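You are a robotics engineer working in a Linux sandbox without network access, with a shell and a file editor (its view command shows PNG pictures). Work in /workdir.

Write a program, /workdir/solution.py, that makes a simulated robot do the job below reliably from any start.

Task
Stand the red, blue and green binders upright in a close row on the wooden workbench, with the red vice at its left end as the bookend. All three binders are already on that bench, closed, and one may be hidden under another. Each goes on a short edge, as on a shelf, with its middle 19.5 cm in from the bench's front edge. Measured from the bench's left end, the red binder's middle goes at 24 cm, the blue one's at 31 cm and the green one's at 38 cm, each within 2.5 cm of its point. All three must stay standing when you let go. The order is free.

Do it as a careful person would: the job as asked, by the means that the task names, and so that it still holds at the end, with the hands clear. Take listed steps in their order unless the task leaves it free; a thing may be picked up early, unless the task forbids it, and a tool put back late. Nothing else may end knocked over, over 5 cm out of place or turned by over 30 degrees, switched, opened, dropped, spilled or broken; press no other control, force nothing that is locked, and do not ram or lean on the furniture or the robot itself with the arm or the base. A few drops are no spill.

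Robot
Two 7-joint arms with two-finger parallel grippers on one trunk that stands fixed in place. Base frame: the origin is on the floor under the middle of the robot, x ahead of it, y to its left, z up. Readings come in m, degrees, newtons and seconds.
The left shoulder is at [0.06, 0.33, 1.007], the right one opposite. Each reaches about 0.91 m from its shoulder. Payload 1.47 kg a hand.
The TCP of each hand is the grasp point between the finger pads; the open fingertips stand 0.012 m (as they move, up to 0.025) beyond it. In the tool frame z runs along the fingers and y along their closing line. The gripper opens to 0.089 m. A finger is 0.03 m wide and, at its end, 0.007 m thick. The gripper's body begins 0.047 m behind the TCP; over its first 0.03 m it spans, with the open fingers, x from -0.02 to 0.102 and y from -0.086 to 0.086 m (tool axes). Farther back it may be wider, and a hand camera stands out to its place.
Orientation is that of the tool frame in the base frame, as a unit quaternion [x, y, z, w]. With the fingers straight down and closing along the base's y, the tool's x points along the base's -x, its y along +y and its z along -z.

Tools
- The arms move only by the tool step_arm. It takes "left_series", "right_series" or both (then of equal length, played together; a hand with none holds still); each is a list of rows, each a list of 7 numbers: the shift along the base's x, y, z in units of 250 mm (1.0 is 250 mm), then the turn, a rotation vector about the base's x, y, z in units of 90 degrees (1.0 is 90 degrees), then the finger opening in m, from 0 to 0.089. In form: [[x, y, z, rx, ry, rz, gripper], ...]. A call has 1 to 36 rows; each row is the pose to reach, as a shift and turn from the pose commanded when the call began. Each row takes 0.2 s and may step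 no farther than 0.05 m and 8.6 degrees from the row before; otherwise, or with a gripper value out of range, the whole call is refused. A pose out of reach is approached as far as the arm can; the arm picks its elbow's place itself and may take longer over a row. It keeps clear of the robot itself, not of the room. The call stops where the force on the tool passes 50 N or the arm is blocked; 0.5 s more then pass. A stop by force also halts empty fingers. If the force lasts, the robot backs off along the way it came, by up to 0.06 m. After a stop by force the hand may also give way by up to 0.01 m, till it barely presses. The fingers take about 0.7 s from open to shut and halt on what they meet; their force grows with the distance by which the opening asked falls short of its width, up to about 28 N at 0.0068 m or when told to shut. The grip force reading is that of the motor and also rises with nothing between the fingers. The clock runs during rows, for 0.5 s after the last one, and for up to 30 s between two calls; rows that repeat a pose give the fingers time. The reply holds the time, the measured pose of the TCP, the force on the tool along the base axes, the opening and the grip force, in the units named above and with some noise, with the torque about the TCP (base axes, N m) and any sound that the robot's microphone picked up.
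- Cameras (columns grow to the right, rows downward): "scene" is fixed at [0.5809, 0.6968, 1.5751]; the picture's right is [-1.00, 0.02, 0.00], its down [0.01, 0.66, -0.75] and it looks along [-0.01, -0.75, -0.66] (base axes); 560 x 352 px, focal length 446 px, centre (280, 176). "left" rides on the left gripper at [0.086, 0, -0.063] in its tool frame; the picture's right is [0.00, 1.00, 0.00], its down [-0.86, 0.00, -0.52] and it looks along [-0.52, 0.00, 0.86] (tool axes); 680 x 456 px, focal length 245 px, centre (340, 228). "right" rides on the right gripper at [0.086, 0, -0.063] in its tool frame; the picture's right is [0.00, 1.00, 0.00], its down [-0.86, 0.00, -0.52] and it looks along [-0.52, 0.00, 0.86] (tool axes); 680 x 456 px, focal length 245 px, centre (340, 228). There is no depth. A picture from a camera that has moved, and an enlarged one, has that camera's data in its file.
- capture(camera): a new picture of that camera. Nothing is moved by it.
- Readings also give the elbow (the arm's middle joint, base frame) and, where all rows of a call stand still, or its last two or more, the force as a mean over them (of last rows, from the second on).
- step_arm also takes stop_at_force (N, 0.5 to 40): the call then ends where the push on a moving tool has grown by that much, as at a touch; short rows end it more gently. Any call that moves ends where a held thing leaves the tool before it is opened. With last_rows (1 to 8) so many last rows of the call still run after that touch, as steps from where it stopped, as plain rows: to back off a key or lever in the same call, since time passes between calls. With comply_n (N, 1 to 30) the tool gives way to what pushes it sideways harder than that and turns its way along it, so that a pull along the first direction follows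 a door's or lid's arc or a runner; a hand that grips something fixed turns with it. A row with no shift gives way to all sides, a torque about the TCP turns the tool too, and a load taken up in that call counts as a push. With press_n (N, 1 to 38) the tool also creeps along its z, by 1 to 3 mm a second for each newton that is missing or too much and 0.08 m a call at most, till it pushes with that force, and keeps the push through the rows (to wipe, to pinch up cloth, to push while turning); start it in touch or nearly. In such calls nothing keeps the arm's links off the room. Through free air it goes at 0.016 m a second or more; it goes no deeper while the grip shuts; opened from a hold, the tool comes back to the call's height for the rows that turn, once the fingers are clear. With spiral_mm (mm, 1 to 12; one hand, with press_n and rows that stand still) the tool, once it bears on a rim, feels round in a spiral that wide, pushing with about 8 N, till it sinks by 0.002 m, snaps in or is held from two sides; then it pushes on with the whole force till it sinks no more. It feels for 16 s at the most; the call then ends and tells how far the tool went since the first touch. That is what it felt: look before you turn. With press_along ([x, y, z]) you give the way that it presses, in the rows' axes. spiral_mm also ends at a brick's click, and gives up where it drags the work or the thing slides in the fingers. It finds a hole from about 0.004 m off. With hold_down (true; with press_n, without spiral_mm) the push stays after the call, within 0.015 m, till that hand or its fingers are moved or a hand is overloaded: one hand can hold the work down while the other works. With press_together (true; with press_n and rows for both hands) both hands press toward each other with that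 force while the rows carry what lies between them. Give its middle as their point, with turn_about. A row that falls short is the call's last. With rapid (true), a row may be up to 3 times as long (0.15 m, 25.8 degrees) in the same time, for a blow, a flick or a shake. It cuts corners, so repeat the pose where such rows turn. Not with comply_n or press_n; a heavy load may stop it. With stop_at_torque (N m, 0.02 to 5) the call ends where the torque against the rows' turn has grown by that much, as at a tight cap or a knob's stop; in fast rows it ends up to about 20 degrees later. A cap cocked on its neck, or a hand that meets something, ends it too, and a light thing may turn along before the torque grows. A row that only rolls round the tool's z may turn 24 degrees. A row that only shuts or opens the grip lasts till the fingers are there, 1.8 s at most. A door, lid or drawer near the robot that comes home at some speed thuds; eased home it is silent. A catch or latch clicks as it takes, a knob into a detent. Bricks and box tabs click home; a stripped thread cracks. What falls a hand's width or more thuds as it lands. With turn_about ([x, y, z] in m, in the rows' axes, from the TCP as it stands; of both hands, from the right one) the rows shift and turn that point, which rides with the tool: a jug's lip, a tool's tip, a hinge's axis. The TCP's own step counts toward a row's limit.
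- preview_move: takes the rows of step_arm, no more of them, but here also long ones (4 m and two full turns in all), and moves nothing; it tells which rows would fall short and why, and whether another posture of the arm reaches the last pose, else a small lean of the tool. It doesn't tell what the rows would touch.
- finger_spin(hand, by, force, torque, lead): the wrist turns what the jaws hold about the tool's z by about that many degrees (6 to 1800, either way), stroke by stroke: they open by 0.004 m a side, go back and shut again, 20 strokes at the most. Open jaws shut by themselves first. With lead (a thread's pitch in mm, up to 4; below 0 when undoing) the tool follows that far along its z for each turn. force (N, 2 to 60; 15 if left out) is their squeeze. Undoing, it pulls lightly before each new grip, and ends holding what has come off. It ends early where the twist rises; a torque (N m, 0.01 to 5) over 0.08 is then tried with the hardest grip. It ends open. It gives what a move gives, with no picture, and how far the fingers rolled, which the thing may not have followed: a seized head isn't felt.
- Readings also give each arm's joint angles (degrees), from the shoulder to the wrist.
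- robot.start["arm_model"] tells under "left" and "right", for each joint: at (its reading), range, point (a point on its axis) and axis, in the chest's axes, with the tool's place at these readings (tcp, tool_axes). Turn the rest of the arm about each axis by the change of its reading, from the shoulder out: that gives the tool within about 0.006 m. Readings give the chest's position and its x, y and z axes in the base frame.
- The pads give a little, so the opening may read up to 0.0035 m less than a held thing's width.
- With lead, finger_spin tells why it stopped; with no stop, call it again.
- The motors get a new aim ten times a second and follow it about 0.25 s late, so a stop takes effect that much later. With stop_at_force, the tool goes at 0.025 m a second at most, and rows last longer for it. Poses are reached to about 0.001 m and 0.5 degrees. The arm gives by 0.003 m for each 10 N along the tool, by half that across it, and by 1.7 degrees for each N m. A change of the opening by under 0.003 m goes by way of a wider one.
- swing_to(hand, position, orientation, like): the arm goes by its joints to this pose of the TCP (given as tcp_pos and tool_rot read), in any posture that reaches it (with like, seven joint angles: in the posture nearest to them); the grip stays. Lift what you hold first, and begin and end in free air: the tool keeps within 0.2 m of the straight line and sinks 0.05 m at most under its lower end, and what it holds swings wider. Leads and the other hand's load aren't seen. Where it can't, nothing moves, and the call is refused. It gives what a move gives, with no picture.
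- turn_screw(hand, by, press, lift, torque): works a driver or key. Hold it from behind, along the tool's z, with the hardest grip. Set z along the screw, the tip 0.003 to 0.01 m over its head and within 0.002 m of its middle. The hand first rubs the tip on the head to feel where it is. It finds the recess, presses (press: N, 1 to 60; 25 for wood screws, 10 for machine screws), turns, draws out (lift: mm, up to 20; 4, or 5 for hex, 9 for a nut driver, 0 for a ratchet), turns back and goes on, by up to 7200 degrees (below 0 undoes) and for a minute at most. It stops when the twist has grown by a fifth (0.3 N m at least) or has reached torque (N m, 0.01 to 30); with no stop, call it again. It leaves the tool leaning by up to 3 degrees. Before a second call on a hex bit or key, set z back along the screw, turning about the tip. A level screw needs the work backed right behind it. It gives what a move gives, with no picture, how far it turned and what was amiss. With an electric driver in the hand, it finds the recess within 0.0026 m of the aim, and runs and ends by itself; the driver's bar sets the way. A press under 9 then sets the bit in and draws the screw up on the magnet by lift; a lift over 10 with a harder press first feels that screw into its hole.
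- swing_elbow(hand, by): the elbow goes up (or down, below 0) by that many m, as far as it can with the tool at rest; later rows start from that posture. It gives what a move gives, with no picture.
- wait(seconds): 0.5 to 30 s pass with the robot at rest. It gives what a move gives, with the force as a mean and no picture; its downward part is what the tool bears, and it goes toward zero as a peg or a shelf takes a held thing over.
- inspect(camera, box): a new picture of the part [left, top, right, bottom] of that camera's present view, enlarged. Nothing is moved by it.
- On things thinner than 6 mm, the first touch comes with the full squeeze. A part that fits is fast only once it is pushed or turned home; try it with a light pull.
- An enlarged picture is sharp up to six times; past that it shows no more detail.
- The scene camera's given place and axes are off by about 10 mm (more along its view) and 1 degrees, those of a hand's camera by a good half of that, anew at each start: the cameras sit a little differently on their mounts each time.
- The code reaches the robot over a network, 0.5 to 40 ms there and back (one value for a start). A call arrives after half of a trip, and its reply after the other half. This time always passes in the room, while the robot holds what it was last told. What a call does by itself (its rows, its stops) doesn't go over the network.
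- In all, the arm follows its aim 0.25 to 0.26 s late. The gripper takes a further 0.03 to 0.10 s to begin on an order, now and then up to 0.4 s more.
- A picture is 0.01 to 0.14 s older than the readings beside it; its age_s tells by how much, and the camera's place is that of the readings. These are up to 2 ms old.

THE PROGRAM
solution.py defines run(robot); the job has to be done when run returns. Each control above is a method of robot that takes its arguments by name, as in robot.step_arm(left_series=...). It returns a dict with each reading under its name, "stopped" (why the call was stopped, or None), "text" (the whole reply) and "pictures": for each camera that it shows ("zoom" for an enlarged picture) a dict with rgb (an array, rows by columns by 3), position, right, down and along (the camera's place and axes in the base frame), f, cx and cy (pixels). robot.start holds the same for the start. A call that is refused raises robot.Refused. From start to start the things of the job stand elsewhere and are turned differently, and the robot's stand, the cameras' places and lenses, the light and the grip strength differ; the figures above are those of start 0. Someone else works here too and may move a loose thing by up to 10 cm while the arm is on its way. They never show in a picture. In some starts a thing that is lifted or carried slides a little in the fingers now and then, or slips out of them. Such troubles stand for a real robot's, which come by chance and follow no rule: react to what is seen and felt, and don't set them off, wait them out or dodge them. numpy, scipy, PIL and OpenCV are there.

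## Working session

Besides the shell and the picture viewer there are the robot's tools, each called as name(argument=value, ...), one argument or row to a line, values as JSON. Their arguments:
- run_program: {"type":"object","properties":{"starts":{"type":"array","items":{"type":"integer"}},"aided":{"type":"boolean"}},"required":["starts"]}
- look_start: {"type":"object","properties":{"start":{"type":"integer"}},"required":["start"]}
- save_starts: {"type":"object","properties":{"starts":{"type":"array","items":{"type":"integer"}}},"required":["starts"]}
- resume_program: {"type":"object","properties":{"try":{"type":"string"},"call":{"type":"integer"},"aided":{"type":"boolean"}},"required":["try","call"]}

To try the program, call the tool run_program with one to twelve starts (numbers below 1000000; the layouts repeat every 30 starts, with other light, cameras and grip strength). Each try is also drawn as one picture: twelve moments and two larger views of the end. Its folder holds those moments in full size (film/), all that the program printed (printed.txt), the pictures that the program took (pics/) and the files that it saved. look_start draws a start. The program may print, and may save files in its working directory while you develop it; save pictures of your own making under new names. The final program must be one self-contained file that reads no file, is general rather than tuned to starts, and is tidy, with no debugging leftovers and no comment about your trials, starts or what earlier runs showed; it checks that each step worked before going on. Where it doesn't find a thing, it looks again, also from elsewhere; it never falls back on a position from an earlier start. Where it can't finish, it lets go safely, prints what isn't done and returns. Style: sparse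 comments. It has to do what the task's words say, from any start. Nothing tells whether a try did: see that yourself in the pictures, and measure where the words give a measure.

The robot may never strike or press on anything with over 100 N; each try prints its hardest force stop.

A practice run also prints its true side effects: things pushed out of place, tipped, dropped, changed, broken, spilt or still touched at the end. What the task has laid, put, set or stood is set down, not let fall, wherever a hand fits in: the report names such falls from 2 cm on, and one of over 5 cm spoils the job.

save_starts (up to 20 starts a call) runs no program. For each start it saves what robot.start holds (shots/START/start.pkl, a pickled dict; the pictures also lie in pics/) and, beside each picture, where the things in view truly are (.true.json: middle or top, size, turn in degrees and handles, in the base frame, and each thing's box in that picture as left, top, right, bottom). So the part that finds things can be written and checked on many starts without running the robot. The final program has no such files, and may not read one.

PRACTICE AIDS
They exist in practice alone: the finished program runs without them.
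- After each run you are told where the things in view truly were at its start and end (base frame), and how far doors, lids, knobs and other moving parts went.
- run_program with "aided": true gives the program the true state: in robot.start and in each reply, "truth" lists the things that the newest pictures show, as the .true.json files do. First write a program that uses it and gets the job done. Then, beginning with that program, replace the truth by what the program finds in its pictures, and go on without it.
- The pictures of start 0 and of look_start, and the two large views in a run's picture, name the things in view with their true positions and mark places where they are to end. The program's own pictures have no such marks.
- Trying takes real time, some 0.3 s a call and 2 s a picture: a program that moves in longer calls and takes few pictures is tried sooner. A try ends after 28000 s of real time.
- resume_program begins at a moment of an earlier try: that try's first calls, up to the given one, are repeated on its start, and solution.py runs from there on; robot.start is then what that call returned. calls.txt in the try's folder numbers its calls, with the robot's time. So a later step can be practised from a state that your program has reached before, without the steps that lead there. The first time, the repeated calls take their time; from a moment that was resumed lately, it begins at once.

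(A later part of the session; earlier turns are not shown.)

```bash
cd /workdir && ls && ls dev runs | head -100 && cat dev/build.sh && cat dev/p1_geom.py
```

```text
dev
pics
runs
sheet.py
shots
solution.py
start0
tab.py
dev:
bias.py
bias2.py
bias3.py
bias4.py
build.sh
col.py
dbg.py
e1.py
e2.py
e3.py
k1.py
k2.py
kin.py
lib0.py
ov.py
p1_geom.py
p2_old.py
p2_vision.py
p3_plan.py
p4_run.py
post.sh
quiet.py
rall.sh
reach.py
replay.py
sl.sh
t1.py
t2.py
t3.py
tp.py
tv.py
tv2.py
tv3.py
util.py
v1.py
v2.py
v3.py
v4.py
v5.py
x1.py

runs:
002_start1
004_start0
005_start22
006_start0
006_start1
006_start2
006_start22
006_start3
006_start4
006_start5
006_start6
007_start10
007_start12
007_start13
007_start14
007_start15
007_start16
007_start17
007_start18
007_start19
007_start7
007_start8
007_start9
008_start0
008_start19
008_start2
008_start22
008_start3
008_start5
009_start107
009_start118
009_start41
009_start52
009_start63
009_start74
009_start85
009_start96
010_start0
011_start0
011_start22
012_start0
012_start22
013_start0
013_start2
013_start22
013_start3
013_start5
014_start2
014_start5
015_start0
015_start1
015_start22
015_start3
015_start4
015_start7
015_start8
016_start7
#!/bin/sh
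cd /workdir/dev
cat p1_geom.py p2_vision.py p3_plan.py p4_run.py "$@" > ../solution.py
cd .. && python3 -c "import solution" && wc -l solution.py
"""Stand the red, blue and green binders in a row beside the vice.

Poses are 4x4 matrices in the bench frame: its origin is the front left corner of the bench top,
x points into the bench, y to the left and z up. A binder's x runs from its open edge to its spine,
its y from foot to head, and its z through the covers.
"""
import itertools
from collections import Counter
from dataclasses import dataclass

import cv2
import numpy as np
from numpy.linalg import inv, norm
from scipy.ndimage import map_coordinates
from scipy.optimize import least_squares
from scipy.spatial.transform import Rotation

X, Y, Z = np.eye(3)
HANDS = ("left", "right")
PLACES = {"red": (0.195, -0.24), "blue": (0.195, -0.31), "green": (0.195, -0.38)}
HALF = np.array([0.115, 0.145, 0.025])
BENCH_HEIGHT, BENCH_DEPTH, BENCH_LENGTH = 0.9, 0.65, 1.5


# ---------------------------------------------------------------- geometry

def pose(rotation=np.eye(3), position=(0, 0, 0)):
    T = np.eye(4)
    T[:3, :3], T[:3, 3] = rotation, position
    return T


def shift(x, y=None, z=None):
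    return pose(position=x if y is None else (x, y, z))


def turn(axis, degrees):
    return pose(Rotation.from_rotvec(np.radians(degrees) * np.asarray(axis)).as_matrix())


def nudge(six):
    return pose(Rotation.from_rotvec(six[3:]).as_matrix(), six[:3])


def nudged(T, six):
    """T shifted, and turned about its own origin, along the frame's axes."""
    return pose(nudge(six)[:3, :3] @ T[:3, :3], T[:3, 3] + six[:3])


def apply(T, points):
    return points @ T[:3, :3].T + T[:3, 3]


def rotvec(A, B):
    return Rotation.from_matrix(B[:3, :3] @ A[:3, :3].T).as_rotvec()


def distance(A, B):
    return norm(A[:3, 3] - B[:3, 3])


def angle(A, B):
    return np.degrees(norm(rotvec(A, B)))


def blend(A, B, share):
    rotation = Rotation.from_rotvec(share * rotvec(A, B)).as_matrix() @ A[:3, :3]
    return pose(rotation, A[:3, 3] + share * (B[:3, 3] - A[:3, 3]))


def densify(path, step, degrees):
    out = [path[0]]
    for A, B in zip(path, path[1:]):
        n = max(1, int(np.ceil(max(distance(A, B) / step, angle(A, B) / degrees))))
        out += [blend(A, B, k / n) for k in range(1, n + 1)]
    return out


def differs(A, B, metres, degrees):
    return distance(A, B) > metres or angle(A, B) > degrees


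def grid(*ticks):
    return np.array(list(itertools.product(*ticks)), float)


def extent(T):
    """Half the size of a binder along the frame's axes."""
    return np.abs(T[..., :3, :3]) @ HALF


def underside(T):
    return T[2, 3] - extent(T)[2]


def resting(T, x, y, height):
    """The binder turned like T, over (x, y), with its lowest point at this height."""
    return pose(T[:3, :3], (x, y, height + extent(T)[2]))


def lean(T, axis):
    """Degrees between one of a binder's axes and the vertical."""
    return np.degrees(np.arccos(min(1.0, abs(T[2, axis]))))


def levelled(T):
    """T turned the least that makes one of its axes vertical."""
    k = np.argmax(np.abs(T[2, :3]))
    axis = np.cross(T[:3, k] * np.sign(T[2, k]), Z)
    return pose(turn(axis / max(norm(axis), 1e-12), lean(T, k))[:3, :3] @ T[:3, :3], T[:3, 3])


def is_level(T):
    return angle(T, levelled(T)) < 3


class Box:
    def __init__(self, T, half=HALF):
        self.T, self.inverse, self.half = T, inv(T), np.asarray(half)

    @classmethod
    def between(cls, low, high):
        low, high = np.array(low), np.array(high)
        return cls(shift((low + high) / 2), (high - low) / 2)

    def corners(self):
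        return apply(self.T, grid(*[(-1, 1)] * 3) * self.half)

    def clearance(self, points):
        out = np.abs(apply(self.inverse, points)) - self.half
        return norm(np.maximum(out, 0), axis=-1) + np.minimum(out.max(axis=-1), 0)

    def hides(self, eye, points):
        start = apply(self.inverse, eye)
        ray = apply(self.inverse, points) - start
        ray[np.abs(ray) < 1e-9] = 1e-9
        a, b = (-self.half - start) / ray, (self.half - start) / ray
        enter, leave = np.minimum(a, b).max(axis=-1), np.maximum(a, b).min(axis=-1)
        return (enter < leave) & (enter < 0.99) & (leave > 0)


BENCH = Box.between((0, -BENCH_LENGTH, -0.3), (BENCH_DEPTH, 0, 0))
VICE = Box.between((-0.09, -0.168, 0), (0.125, -0.01, 0.125))
BINS = Box.between((0.38, -0.55, 0), (BENCH_DEPTH, 0, 0.16))

SKIN = grid(*[np.linspace(-h, h, 1 + round(h / 0.0125)) for h in HALF])
SKIN = SKIN[np.isclose(np.abs(SKIN), HALF).any(axis=1)]


def gap(points, poses, boxes):
    """The least distance from the points, carried through the poses, to any box."""
    cloud = np.concatenate([apply(T, points) for T in poses])
    return min((box.clearance(cloud).min() for box in boxes), default=np.inf)
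```

```bash
cd /workdir && cat dev/p3_plan.py
```

```text
# ---------------------------------------------------------------- plans

OPEN, NARROW, RELEASE = 0.089, 0.06, 0.008
OVERHANG, SKIM = 0.048, 0.002
TOUCHING, FREE = -0.0035, 0.003
LEVEL_HAND = pose(np.column_stack([Z, -Y, X]))
SIDE = {"left": 1, "right": -1}


def hand_pose(position, yaw, pitch, roll):
    """With all angles zero the fingers point into the bench and the camera is on top."""
    return shift(position) @ turn(Z, yaw) @ turn(Y, pitch) @ turn(X, roll) @ LEVEL_HAND


def lookout(eye, tilt=0, twist=0, rise=0):
    """The hand's pose that has its camera at `eye`, looking down."""
    return shift(eye) @ turn(X, tilt) @ turn(Z, twist) @ turn(Y, 58.8 - rise) @ LEVEL_HAND @ shift(-0.086, 0, 0.063)


POSTS = {"left": lookout((-0.05, -0.02, 0.53), -25, 0, 8), "right": lookout((-0.05, -0.88, 0.53), 25, 0, 8)}


def route(hand, T):
    """From high up between the posts, where the wrist is well bent, to T by way of the air in front of the bench."""
    x, y, z = T[:3, 3]
    front, attitude = min(x, -0.08), pose(T[:3, :3])
    return [shift(front, -0.45 - 0.05 * SIDE[hand], 0.42) @ turn(Z, 15 * SIDE[hand]) @ attitude,
            shift(front, y, min(z + 0.1, 0.3)) @ attitude, T]


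def hand_skin(opening):
    inner, tip = opening / 2, 0.025 - 0.013 * (opening / OPEN) ** 3
    fingers = [grid((-0.015, 0.015), (-inner - thick, -inner, inner, inner + thick), [tip - back])
               for back, thick in ((0, 0.007), (0.012, 0.015), (0.026, 0.015), (0.04, 0.015), (0.05, 0.022))]
    body = grid(np.linspace(-0.02, 0.102, 5), np.linspace(-inner - 0.042, inner + 0.042, 7), (-0.047, -0.077))
    wrist = grid((-0.045, 0, 0.045), (-0.06, 0, 0.06), np.linspace(-0.1, -0.3, 6))
    return np.concatenate(fingers + [body, wrist])


def is_clear(points, path, boxes, margin=TOUCHING):
    return gap(points, densify(path, 0.015, 5), boxes) > margin


def is_flat(T):
    return lean(T, 2) < 3


def is_standing(T):
    return lean(T, 1) < 3 and underside(T) < 0.01


def lies_on(upper, lower):
    """Whether one binder covers more than the rim of another."""
    inside = Box(shift(0, 0, 0.02) @ lower, HALF - (0.012, 0.012, 0))
    return is_flat(lower) and underside(upper) > lower[2, 3] and gap(SKIN, [upper], [inside]) < 0


def upright(x, y, height, pitch=0):
    """A binder on its foot just over (x, y, height), tipped about the back edge of that foot."""
    return shift(x + HALF[0], y, height + SKIM) @ turn(Y, pitch) @ shift(-HALF[0], 0, HALF[1]) @ turn(X, 90)


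@dataclass
class Plan:
    colour: str
    hand: str
    manner: tuple
    opening: float
    entry: np.ndarray
    whole_way: list


@dataclass
class Carry(Plan):
    grasp: np.ndarray
    legs: list


@dataclass
class Push(Plan):
    behind: np.ndarray
    stroke: list
    direction: np.ndarray


def back_off(tool):
    return tool @ shift(0, 0, -0.06)


def lift_off(tool, direction):
    clear = shift(0.006 * Z - 0.012 * direction) @ tool
    return [clear, shift(0.07 * Z) @ clear]


class Planner:
    """Proposes moves in which neither hand nor binder meets anything, the best first."""

    def __init__(self, binders, robot_y):
        self.binders, self.robot_y = binders, robot_y

    def obstacles(self, colour):
        return [BENCH, VICE, BINS] + [Box(T) for other, T in self.binders.items() if other != colour]

    def options(self, colour):
        T = self.binders[colour]
        covers = [other for other, upper in self.binders.items() if lies_on(upper, T)]
        for other in covers:
            yield from self.uncovering(colour, other)
        if not covers:
            yield from self.carries(colour)
            yield from self.pulls(colour)

    def tracks(self, colour, T):
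        """Ways to the binder's place, as legs, each with whether the binder can stand at its end.

        The grip can't hold a binder level by its edge, so the binder skims its support as it rolls upright,
        and steps down from another binder tipped, with its weight nearer under the fingers.
        """
        (x, y), (goal_x, goal_y) = T[:2, 3], PLACES[colour]
        height = 2 * HALF[2] * round(underside(T) / (2 * HALF[2]))
        pitch, lane = (25 if height > 0 else 0), max(x, 0.05)
        angles = Rotation.from_matrix(T[:3, :3]).as_euler("ZYX", degrees=True)
        for aside in (0, -0.04, 0.04, -0.09):
            raised = upright(x if pitch else lane, y + aside, height, pitch)
            roll = []
            for share in np.linspace(0, 1, 7):
                turned = angles + (np.array([0, pitch, 90]) - angles) * (share ** 2, share ** 2, share)
                centre = T[:2, 3] + share ** 2 * (raised[:2, 3] - T[:2, 3])
                roll.append(resting(pose(Rotation.from_euler("ZYX", turned, degrees=True).as_matrix()),
                                    *centre, height + SKIM))
            slide = [([upright(lane, goal_y, 0)], True), ([upright(goal_x, goal_y, 0)], True)]
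            if not pitch:
                yield [(roll, True)] + slide
                continue
            for landing in goal_y - np.array([0.09, 0.04, 0]):
                step = [upright(lane, landing, height, pitch), upright(lane, landing, 0, pitch)]
                straighten = [upright(lane, landing, 0, share * pitch) for share in (0.5, 0)]
                yield [(roll, False), (step, False), (straighten, True)] + slide

    def carries(self, colour):
        actual, obstacles = self.binders[colour], self.obstacles(colour)
        # Relabel the binder so that x points away from the robot and y to the end that is to be on top.
        flip = max(FLIPS, key=lambda flip: 3 * np.sign((actual @ flip)[0, 0]) + 2 * (actual @ flip)[2, 1] + flip[1, 1])
        T = actual @ flip
        if T[0, 0] < 0.6:
            return
        tracks = (legs for legs in self.tracks(colour, T)
                  if is_clear(SKIN, [T] + [P for leg, _ in legs for P in leg], obstacles[1:]))
        # How far toward the top, and how slanted. The hand on the side of the foot has the easier roll.
        holds = [(0.07, 0), (0.07, -15)] if underside(T) > HALF[2] else [(0, 0), (0, -15), (0.03, -30), (0.07, -15)]
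        hands = sorted(HANDS, key=lambda hand: SIDE[hand] * (T[1, 1] + T[1, 3] - self.robot_y))
        for legs, hand, (up, slant) in itertools.product(itertools.islice(tracks, 2), hands, holds):
            for grasp, opening in itertools.islice(self.grasps(hand, T, up, slant, obstacles), 1):
                entry, carried = back_off(T @ grasp), [P @ grasp for leg, _ in legs for P in leg]
                coming, going = route(hand, entry) + [T @ grasp], route(hand, back_off(carried[-1]))[::-1]
                if (is_clear(hand_skin(2 * HALF[2]), carried, obstacles)
                        and is_clear(hand_skin(2 * HALF[2] + RELEASE), carried[-1:] + going, obstacles)):
                    yield Carry(colour, hand, (up, slant), opening, entry, coming + carried + going, flip @ grasp,
                                [([P @ flip for P in leg], steady) for leg, steady in legs])

    def grasps(self, hand, T, up, slant, obstacles):
        """Holds on the front edge, the deepest first. The fingertips alone will do to shift a standing binder."""
        bites = (0.021, 0.015, -0.012) if is_standing(T) else (0.021, 0.018, 0.015, 0.012)
        for bite, opening in itertools.product(bites, (OPEN, NARROW)):
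            grasp = hand_pose((bite - HALF[0], up, 0), slant, 0, -90)
            coming = route(hand, back_off(T @ grasp)) + [T @ grasp]
            if (is_clear(hand_skin(2 * HALF[2]), [T @ grasp], obstacles, FREE)
                    and is_clear(hand_skin(opening), coming, obstacles + [Box(T)], FREE)):
                yield grasp, opening

    def supports(self, colour, T):
        return [lower for other, lower in self.binders.items() if other != colour and lies_on(T, lower)]

    def pulls(self, colour):
        """Draw a flat binder forward till a finger fits under its edge."""
        T = self.binders[colour]
        ledge = min([0] + [Box(lower).corners()[:, 0].min() for lower in self.supports(colour, T)])
        k = np.argmax(np.abs(T[0, :2]))
        forward = -np.sign(T[0, k]) * T[:3, k]
        length = T[0, 3] + HALF[k] * forward[0] - ledge + OVERHANG
        if length > 0.002:
            length = max(length, 0.01)
            yield from self.pushes(colour, forward, length / -forward[0])
            yield from self.pushes(colour, -X, length)

    def uncovering(self, colour, cover):
        upper, lower = self.binders[cover], self.binders[colour]
        direction = Y * np.sign(upper[1, 3] - lower[1, 3])
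        length = extent(upper)[1] + extent(lower)[1] - abs(upper[1, 3] - lower[1, 3])
        yield from self.pushes(cover, direction, length)

    def pushes(self, colour, direction, length):
        """Slide a flat binder with the open fingers, reaching down behind it."""
        T, obstacles = self.binders[colour], self.obstacles(colour)
        moved = shift(length * direction) @ T
        below = self.supports(colour, moved)
        borne = underside(T) < HALF[2] or any(Box(P).clearance(moved[:3, 3] - 0.05 * Z) < -0.02 for P in below)
        balanced = np.mean([P[0, 3] for P in below + [moved]]) > 0.02
        if not (is_flat(T) and borne and balanced and is_clear(SKIN, [T, moved], obstacles[1:])):
            return
        k = np.argmax(np.abs(direction @ T[:3, :2]))
        back = -np.sign(direction @ T[:3, k]) * T[:3, k]
        hands = sorted(HANDS, key=lambda hand: SIDE[hand] * (self.robot_y - T[1, 3]))
        for pitch, hand in itertools.product((65, 55, 45), hands):
            depth, slope = 0.012 * pitch / 65, np.radians(pitch)
            offset = HALF[k] + (0.015 + depth * np.cos(slope)) / np.sin(slope)
            touch = hand_pose(T[:3, 3] + offset * back + (HALF[2] - depth) * Z,
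                              np.degrees(np.arctan2(back[1], back[0])), pitch, 0)
            behind, end = shift(0.012 * back) @ touch, shift(length * direction) @ touch
            entry, leaving = shift(0.055 * Z) @ behind, lift_off(end, direction)
            way = [behind, touch, end] + leaving + route(hand, leaving[-1])[::-1]
            if is_clear(hand_skin(OPEN), route(hand, entry) + way, obstacles):
                # An arm that straightens fully can lock, so it must be able to reach a little farther.
                spare = shift(0.015 * X) @ entry
                yield Push(colour, hand, (pitch,), OPEN, entry, route(hand, spare) + way, behind, [touch, end],
                           direction)
```

```bash
cd /workdir && cat dev/p4_run.py && cat dev/dbg.py
```

```text
# ---------------------------------------------------------------- the robot

# Joint angles with the elbow up, for a hand that points down and for one that points ahead.
REACHING_DOWN, REACHING_AHEAD = [25, -10, -5, 80, -12, 87, 20], [35, -15, 15, 115, -95, 65, 50]


class Trouble(Exception):
    pass


class Rig:
    """The robot, addressed in the bench frame."""

    def __init__(self, robot):
        self.robot, self.reading = robot, robot.start
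        self.bench, self.cameras = np.eye(4), {}
        self.opening = dict.fromkeys(HANDS, OPEN)

    def tool(self, hand):
        rotation = Rotation.from_quat(self.reading[f"{hand}_tool_rot"]).as_matrix()
        return inv(self.bench) @ pose(rotation, self.reading[f"{hand}_tcp_pos"])

    def width(self, hand):
        return self.reading[f"{hand}_grip_width"]

    def holds(self, hand):
        return self.opening[hand] == 0 and abs(self.width(hand) - 2 * HALF[2]) < 0.006

    def series(self, hand, start, path):
        axes = self.bench[:3, :3]
        rows = [[*axes @ (T[:3, 3] - start[:3, 3]) / 0.25, *axes @ rotvec(start, T) / (np.pi / 2), self.opening[hand]]
                for T in path]
        return {f"{hand}_series": np.array(rows).tolist()}

    def can_follow(self, hand, path):
        start = self.tool(hand)
        try:
            return "fall short" not in self.robot.preview_move(**self.series(hand, start, path))["text"]
        except self.robot.Refused:
            return False

    def attempt(self, hand, path, step=0.03, degrees=6, hold=1, **options):
        """Move through the poses. Gives why the hand didn't get through, or None."""
        poses = densify([self.tool(hand)] + path, step, degrees)
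        poses += poses[-1:] * hold
        for k in range(0, len(poses) - 1, 36):
            self.reading = self.robot.step_arm(**self.series(hand, poses[k], poses[k + 1:k + 37]), **options)
            if self.reading["stopped"]:
                return self.reading["stopped"]
            if "out of reach" in self.reading["text"]:
                return f"the {hand} hand fell short"
        return None

    def move(self, hand, path, **options):
        fault = self.attempt(hand, path, **options)
        if fault:
            raise Trouble(fault)

    def grip(self, hand, opening):
        self.opening[hand] = opening
        self.attempt(hand, [self.tool(hand)], hold=2)

    def swing(self, hand, T):
        """To a pose high over the bench, with the elbow up where that is possible."""
        target, posture = self.bench @ T, REACHING_DOWN if T[2, 2] < -0.5 else REACHING_AHEAD
        try:
            self.reading = self.robot.swing_to(hand=hand, position=target[:3, 3].tolist(), like=posture,
                                               orientation=Rotation.from_matrix(target[:3, :3]).as_quat().tolist())
        except self.robot.Refused:
            self.attempt(hand, [T])

    def bring(self, hand, T):
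        if differs(self.tool(hand), T, 0.01, 3):
            self.swing(hand, T)

    def view(self, hand):
        picture = self.robot.capture(camera=hand)["pictures"][hand]
        if hand not in self.cameras:
            self.cameras[hand] = Camera(picture["rgb"])
        view = View(self.cameras[hand], picture)
        view.place(self.bench)
        return view


# ---------------------------------------------------------------- the job

OTHER = {"left": "right", "right": "left"}
CLOSE_ENOUGH, ALLOWED = 0.016, 0.025


class Job:
    def __init__(self, robot):
        self.rig = Rig(robot)
        self.binders, self.seen = {}, set()
        self.failures = Counter()

    def run(self):
        self.find_workplace()
        for _ in range(16):
            self.survey()
            plan = self.choose()
            if plan is None:
                return
            try:
                self.carry_out(plan)
            except Trouble as trouble:
                print(f"Trouble with the {plan.colour} binder: {trouble}")
                self.failures[plan.colour, plan.hand, plan.manner] += 1
            self.withdraw(plan.hand)
        self.survey()

    def miss(self, colour):
        """How far a binder stands from its place; infinite unless it is seen standing in line."""
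        T = self.binders.get(colour)
        if colour not in self.seen or not is_standing(T) or abs(T[1, 0]) > 0.12:
            return np.inf
        return norm(T[:2, 3] - PLACES[colour])

    # Looking

    def find_workplace(self):
        rig = self.rig
        for x, y, tilt in ((0.55, 0.3, 0), (0.5, 0.42, 15), (0.6, 0.22, 0)):
            rig.bench, rig.cameras, views = np.eye(4), {}, []
            for hand in HANDS:
                rig.swing(hand, lookout((x, y * SIDE[hand], 1.45), -tilt * SIDE[hand]))
                views.append(rig.view(hand))
            bench = find_bench(views)
            if bench is None:
                continue
            rig.bench, self.binders = bench, {}
            for view in views:
                view.place(bench)
            for hand, along in (("left", -0.2), ("right", -0.75)):
                for T in (lookout((0.01, along, 0.5), 0, 40), lookout((0.02, along, 0.47), -15 * SIDE[hand], -40)):
                    rig.attempt(hand, [T])
                    views.append(rig.view(hand))
                rig.attempt(hand, [POSTS[hand]])
                views.append(rig.view(hand))
            for colour in PLACES:
                T = Search(views, colour, self.binders).rough()
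                if T is not None:
                    self.binders[colour] = T
            bench = calibrate(views, list(rig.cameras.values()), bench, self.binders)
            if bench is not None:
                rig.bench = bench
                return
        raise Trouble("the bench's edges were not found")

    def refresh(self, views, thorough):
        """Update the binders from the views. Gives the colours that the views settle."""
        settled = set()
        for colour in sorted(PLACES, key=lambda c: -self.binders.get(c, shift(-Z))[2, 3]):
            if colour not in self.binders:
                self.assume_hidden(colour)
            T = Search(views, colour, self.binders).locate(self.binders.get(colour), thorough)
            if T is not None:
                self.binders[colour] = T
                settled.add(colour)
        return settled

    def assume_hidden(self, colour):
        """A binder that lies high with nothing known under it hides the missing one."""
        for T in list(self.binders.values()):
            if is_flat(T) and underside(T) > HALF[2] and not any(lies_on(T, P) for P in self.binders.values()):
                self.binders[colour] = shift(0, 0, -2 * HALF[2]) @ T
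                return

    def is_covered(self, colour):
        return colour in self.binders and any(lies_on(T, self.binders[colour]) for T in self.binders.values())

    def survey(self):
        views = [self.rig.view(hand) for hand in HANDS]
        self.seen = self.refresh(views, thorough=True)
        for hand, eye, tilt in (("left", (0.0, -0.2, 0.5), -12), ("right", (0.0, -0.55, 0.5), 15)):
            if all(colour in self.seen or self.is_covered(colour) for colour in PLACES):
                return
            self.rig.attempt(hand, [lookout(eye, tilt, 0, 15)])
            views.append(self.rig.view(hand))
            self.rig.attempt(hand, [POSTS[hand]])
            self.seen = self.refresh(views, thorough=True)

    def track(self, plan, grasp):
        """The grasp as the free hand's camera shows it."""
        if not self.rig.holds(plan.hand):
            raise Trouble("it is not between the fingers")
        tool = self.rig.tool(plan.hand)
        expected = tool @ inv(grasp)
        T = Search([self.rig.view(OTHER[plan.hand])], plan.colour, self.binders).track(expected)
        self.binders[plan.colour] = T if T is not None and differs(T, expected, 0.006, 2.5) else expected
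        return inv(self.binders[plan.colour]) @ tool

    # Acting

    def choose(self):
        planner = Planner(self.binders, inv(self.rig.bench)[1, 3])
        for colour in PLACES:
            if colour in self.binders and self.miss(colour) > CLOSE_ENOUGH:
                for plan in planner.options(colour):
                    if (plan.colour in self.seen and self.failures[plan.colour, plan.hand, plan.manner] < 2
                            and self.get_ready(plan)):
                        return plan
        for hand in HANDS:
            self.rig.bring(hand, POSTS[hand])
        return None

    def get_ready(self, plan):
        """Bring the hand to where the plan begins. Gives whether the arm reaches all the rest from there."""
        self.rig.bring(OTHER[plan.hand], POSTS[OTHER[plan.hand]])
        self.rig.bring(plan.hand, plan.whole_way[0])
        return self.rig.can_follow(plan.hand, plan.whole_way)

    def carry_out(self, plan):
        self.rig.opening[plan.hand] = plan.opening
        self.rig.move(plan.hand, route(plan.hand, plan.entry)[1:])
        before = dict(self.binders)
        self.refresh([self.rig.view(OTHER[plan.hand])], thorough=False)
        for colour in self.seen:
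            if all(differs(self.binders[colour] @ flip, before[colour], 0.008, 4) for flip in FLIPS):
                print(f"The {colour} binder has been moved; planning again.")
                return
        self.binders = before
        if isinstance(plan, Carry):
            self.carry(plan)
        else:
            self.push(plan)

    def push(self, plan):
        try:
            self.rig.move(plan.hand, [plan.behind], stop_at_force=4)
            self.rig.move(plan.hand, plan.stroke, step=0.005)
            self.binders[plan.colour] = plan.stroke[1] @ inv(plan.stroke[0]) @ self.binders[plan.colour]
        finally:
            self.rig.attempt(plan.hand, lift_off(self.rig.tool(plan.hand), plan.direction), step=0.015)

    def carry(self, plan):
        try:
            self.rig.move(plan.hand, [self.binders[plan.colour] @ plan.grasp], stop_at_force=5)
            self.rig.grip(plan.hand, 0)
            self.follow(plan)
        finally:
            self.let_go(plan.hand)

    def follow(self, plan):
        rig, hand = self.rig, plan.hand
        grasp, steady = self.track(plan, plan.grasp), True
        for leg, ends_steady in plan.legs:
            if steady:
                if differs(grasp, plan.grasp, 0.015, 8):
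                    raise Trouble("it has shifted in the fingers")
                trail = [rig.tool(hand)]
            trail += [T @ grasp for T in leg]
            try:
                rig.move(hand, [T @ grasp for T in leg], step=0.015, degrees=5, hold=2)
                previous, grasp = grasp, self.track(plan, grasp)
                if differs(grasp, previous, 0.001, 0.5):
                    rig.move(hand, [leg[-1] @ grasp], step=0.01, degrees=3, hold=2)
                    self.binders[plan.colour] = leg[-1]
            except Trouble:
                if rig.holds(hand):
                    self.retrace(hand, trail)
                    self.binders[plan.colour] = rig.tool(hand) @ inv(grasp)
                raise
            steady = ends_steady

    def retrace(self, hand, trail):
        """Take the binder back to where it last could be let go."""
        here, trail = self.rig.tool(hand), densify(trail, 0.015, 5)
        reached = np.argmin([distance(T, here) + angle(T, here) / 300 for T in trail])
        self.rig.attempt(hand, trail[reached::-1], step=0.015, degrees=5)

    def let_go(self, hand):
        rig = self.rig
        if rig.holds(hand):
            rig.attempt(hand, [shift(0, 0, -0.02) @ rig.tool(hand)], step=0.001, stop_at_force=4)
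        if rig.opening[hand] == 0 and rig.width(hand) > 0.01:
            rig.grip(hand, min(OPEN, rig.width(hand) + RELEASE))
        rig.attempt(hand, [back_off(rig.tool(hand))], step=0.015)

    def withdraw(self, hand):
        rig = self.rig
        high, low, _ = route(hand, rig.tool(hand))
        if rig.tool(hand)[2, 3] < 0.36 and rig.attempt(hand, [low, high]):
            rig.attempt(hand, [pose(rig.tool(hand)[:3, :3], (-0.1, rig.tool(hand)[1, 3], 0.38))])
        rig.swing(hand, POSTS[hand])
        if differs(rig.tool(hand), POSTS[hand], 0.05, 10):
            raise Trouble(f"the {hand} hand could not be drawn back")
        rig.grip(hand, OPEN)


def run(robot):
    job = Job(robot)
    try:
        job.run()
    except (Trouble, robot.Refused) as trouble:
        print(f"Stopped: {trouble}")
    undone = [colour for colour in PLACES if job.miss(colour) > ALLOWED]
    for colour in undone:
        print(f"Not done: the {colour} binder is not seen standing in its place.")
    if not undone:
        print("All three binders stand in their places.")


import pickle, time
np.set_printoptions(precision=3, suppress=True, linewidth=220)
def attitude(T):
    return Rotation.from_matrix((T @ inv(LEVEL_HAND))[:3, :3]).as_euler("ZYX", degrees=True)
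def log(*a):
    with open('log.txt', 'a') as f: print(*a, file=f)
def desc(T):
    return None if T is None else f"{(T[:3,3]*1000).round().astype(int)} {Rotation.from_matrix(T[:3,:3]).as_euler('ZYX',degrees=True).round().astype(int)}"
TRUTH = {}
def note(r):
    if 'truth' in r:
        for t in r['truth']:
            if t['name'] == 'fitting bench top': TRUTH['origin'] = np.array(t['top']) + (-0.325, 0.75, 0)
        TRUTH['b'] = [t for t in r['truth'] if 'binder' in t['name']]
def vs_truth(T):
    if 'origin' not in TRUTH or not TRUTH['b']: return ''
    e = min((T[:3, 3] - (np.array(t['centre']) - TRUTH['origin']) for t in TRUTH['b']), key=norm)
    return f"err {(e*1000).round().astype(int)}"
class Spy:
    def __init__(s, robot): s.r = robot; s.start = robot.start; s.Refused = robot.Refused; note(robot.start); s.n = 0; s.pics = []
    def __getattr__(s, name):
        def call(**kw):
            s.n += 1
            try: r = getattr(s.r, name)(**kw)
            except s.Refused as e:
                log(s.n, name, 'REFUSED', e); raise
            if name == 'capture': note(r); s.pics.append((kw['camera'], s.n))
            elif name == 'preview_move': log(s.n, '  preview', list(kw)[0], r['text'][:150])
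            else:
                h = kw.get('hand') or list(kw)[0].split('_')[0]
                T = inv(JOB[0].rig.bench) @ pose(Rotation.from_quat(r[h + '_tool_rot']).as_matrix(), r[h + '_tcp_pos'])
                extra = [k for k in r['text'].split('\n') if not k.startswith(('left_', 'right_', 't:', 'chest', 'stopped', 'left joints allow', 'right joints allow'))]
                log(s.n, ' ', name[:5], h[0], r['t'], (T[:3, 3] * 1000).round().astype(int), attitude(T).round().astype(int), 'F', r[h + '_ft_force'], 'w', r[h + '_grip_width'],
                    'q', np.round(r[h + '_joint angles']).astype(int), (r['stopped'] or '')[:70], extra or '')
            return r
        return call
JOB = []
_init = Job.__init__
def init(self, robot): JOB.append(self); _init(self, Spy(robot))
Job.__init__ = init
def wrap(cls, name, after):
    f = getattr(cls, name)
    def g(self, *a, **k):
        t = time.process_time(); r = f(self, *a, **k); after(self, a, r, time.process_time() - t); return r
    setattr(cls, name, g)
def _state(self):
    pickle.dump((self.rig.bench, {h: (c.error, c.gains) for h, c in self.rig.cameras.items()}), open('calib.pkl', 'wb'))
wrap(Job, 'find_workplace', lambda s, a, r, t: (_state(s), log('BENCH', desc(s.rig.bench), (s.rig.bench[:3, 3] - TRUTH.get('origin', 0)).round(4), round(t, 1))))
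wrap(Job, 'refresh', lambda s, a, r, t: log('REFRESH', len(a[0]), round(t, 1), ' | '.join(f"{c}{'' if c in r else '?'} {desc(T)} {vs_truth(T)}" for c, T in s.binders.items())))
wrap(Search, 'track', lambda s, a, r, t: log('TRACK', s.colour, 'exp', desc(a[0]), 'got', desc(r), '' if r is None else (vs_truth(r), round(s.fit(r, r)[1], 2)), round(t, 1)))
wrap(Job, 'choose', lambda s, a, r, t: log('PLAN', r and (type(r).__name__, r.colour, r.hand, r.manner, r.opening, getattr(r,'grasp',np.eye(4))[0,3].round(3)), round(t, 1)))

CALLS = []
_view = Rig.view
def view(self, hand):
    v = _view(self, hand); v.index = len(self.robot.pics) - 1; return v
Rig.view = view
_sinit = Search.__init__
def sinit(self, views, colour, binders): _sinit(self, views, colour, binders); self.B = dict(binders)
Search.__init__ = sinit
def record(kind):
    def f(s, a, r, t):
        CALLS.append((kind, [v.index for v in s.views], s.colour, s.B, a, r, [np.array(x['centre']) - TRUTH['origin'] for x in TRUTH['b']] if 'origin' in TRUTH else None))
        pickle.dump(CALLS, open('calls.pkl', 'wb'))
    return f
wrap(Search, 'track', record('track')); wrap(Search, 'locate', record('locate'))
```

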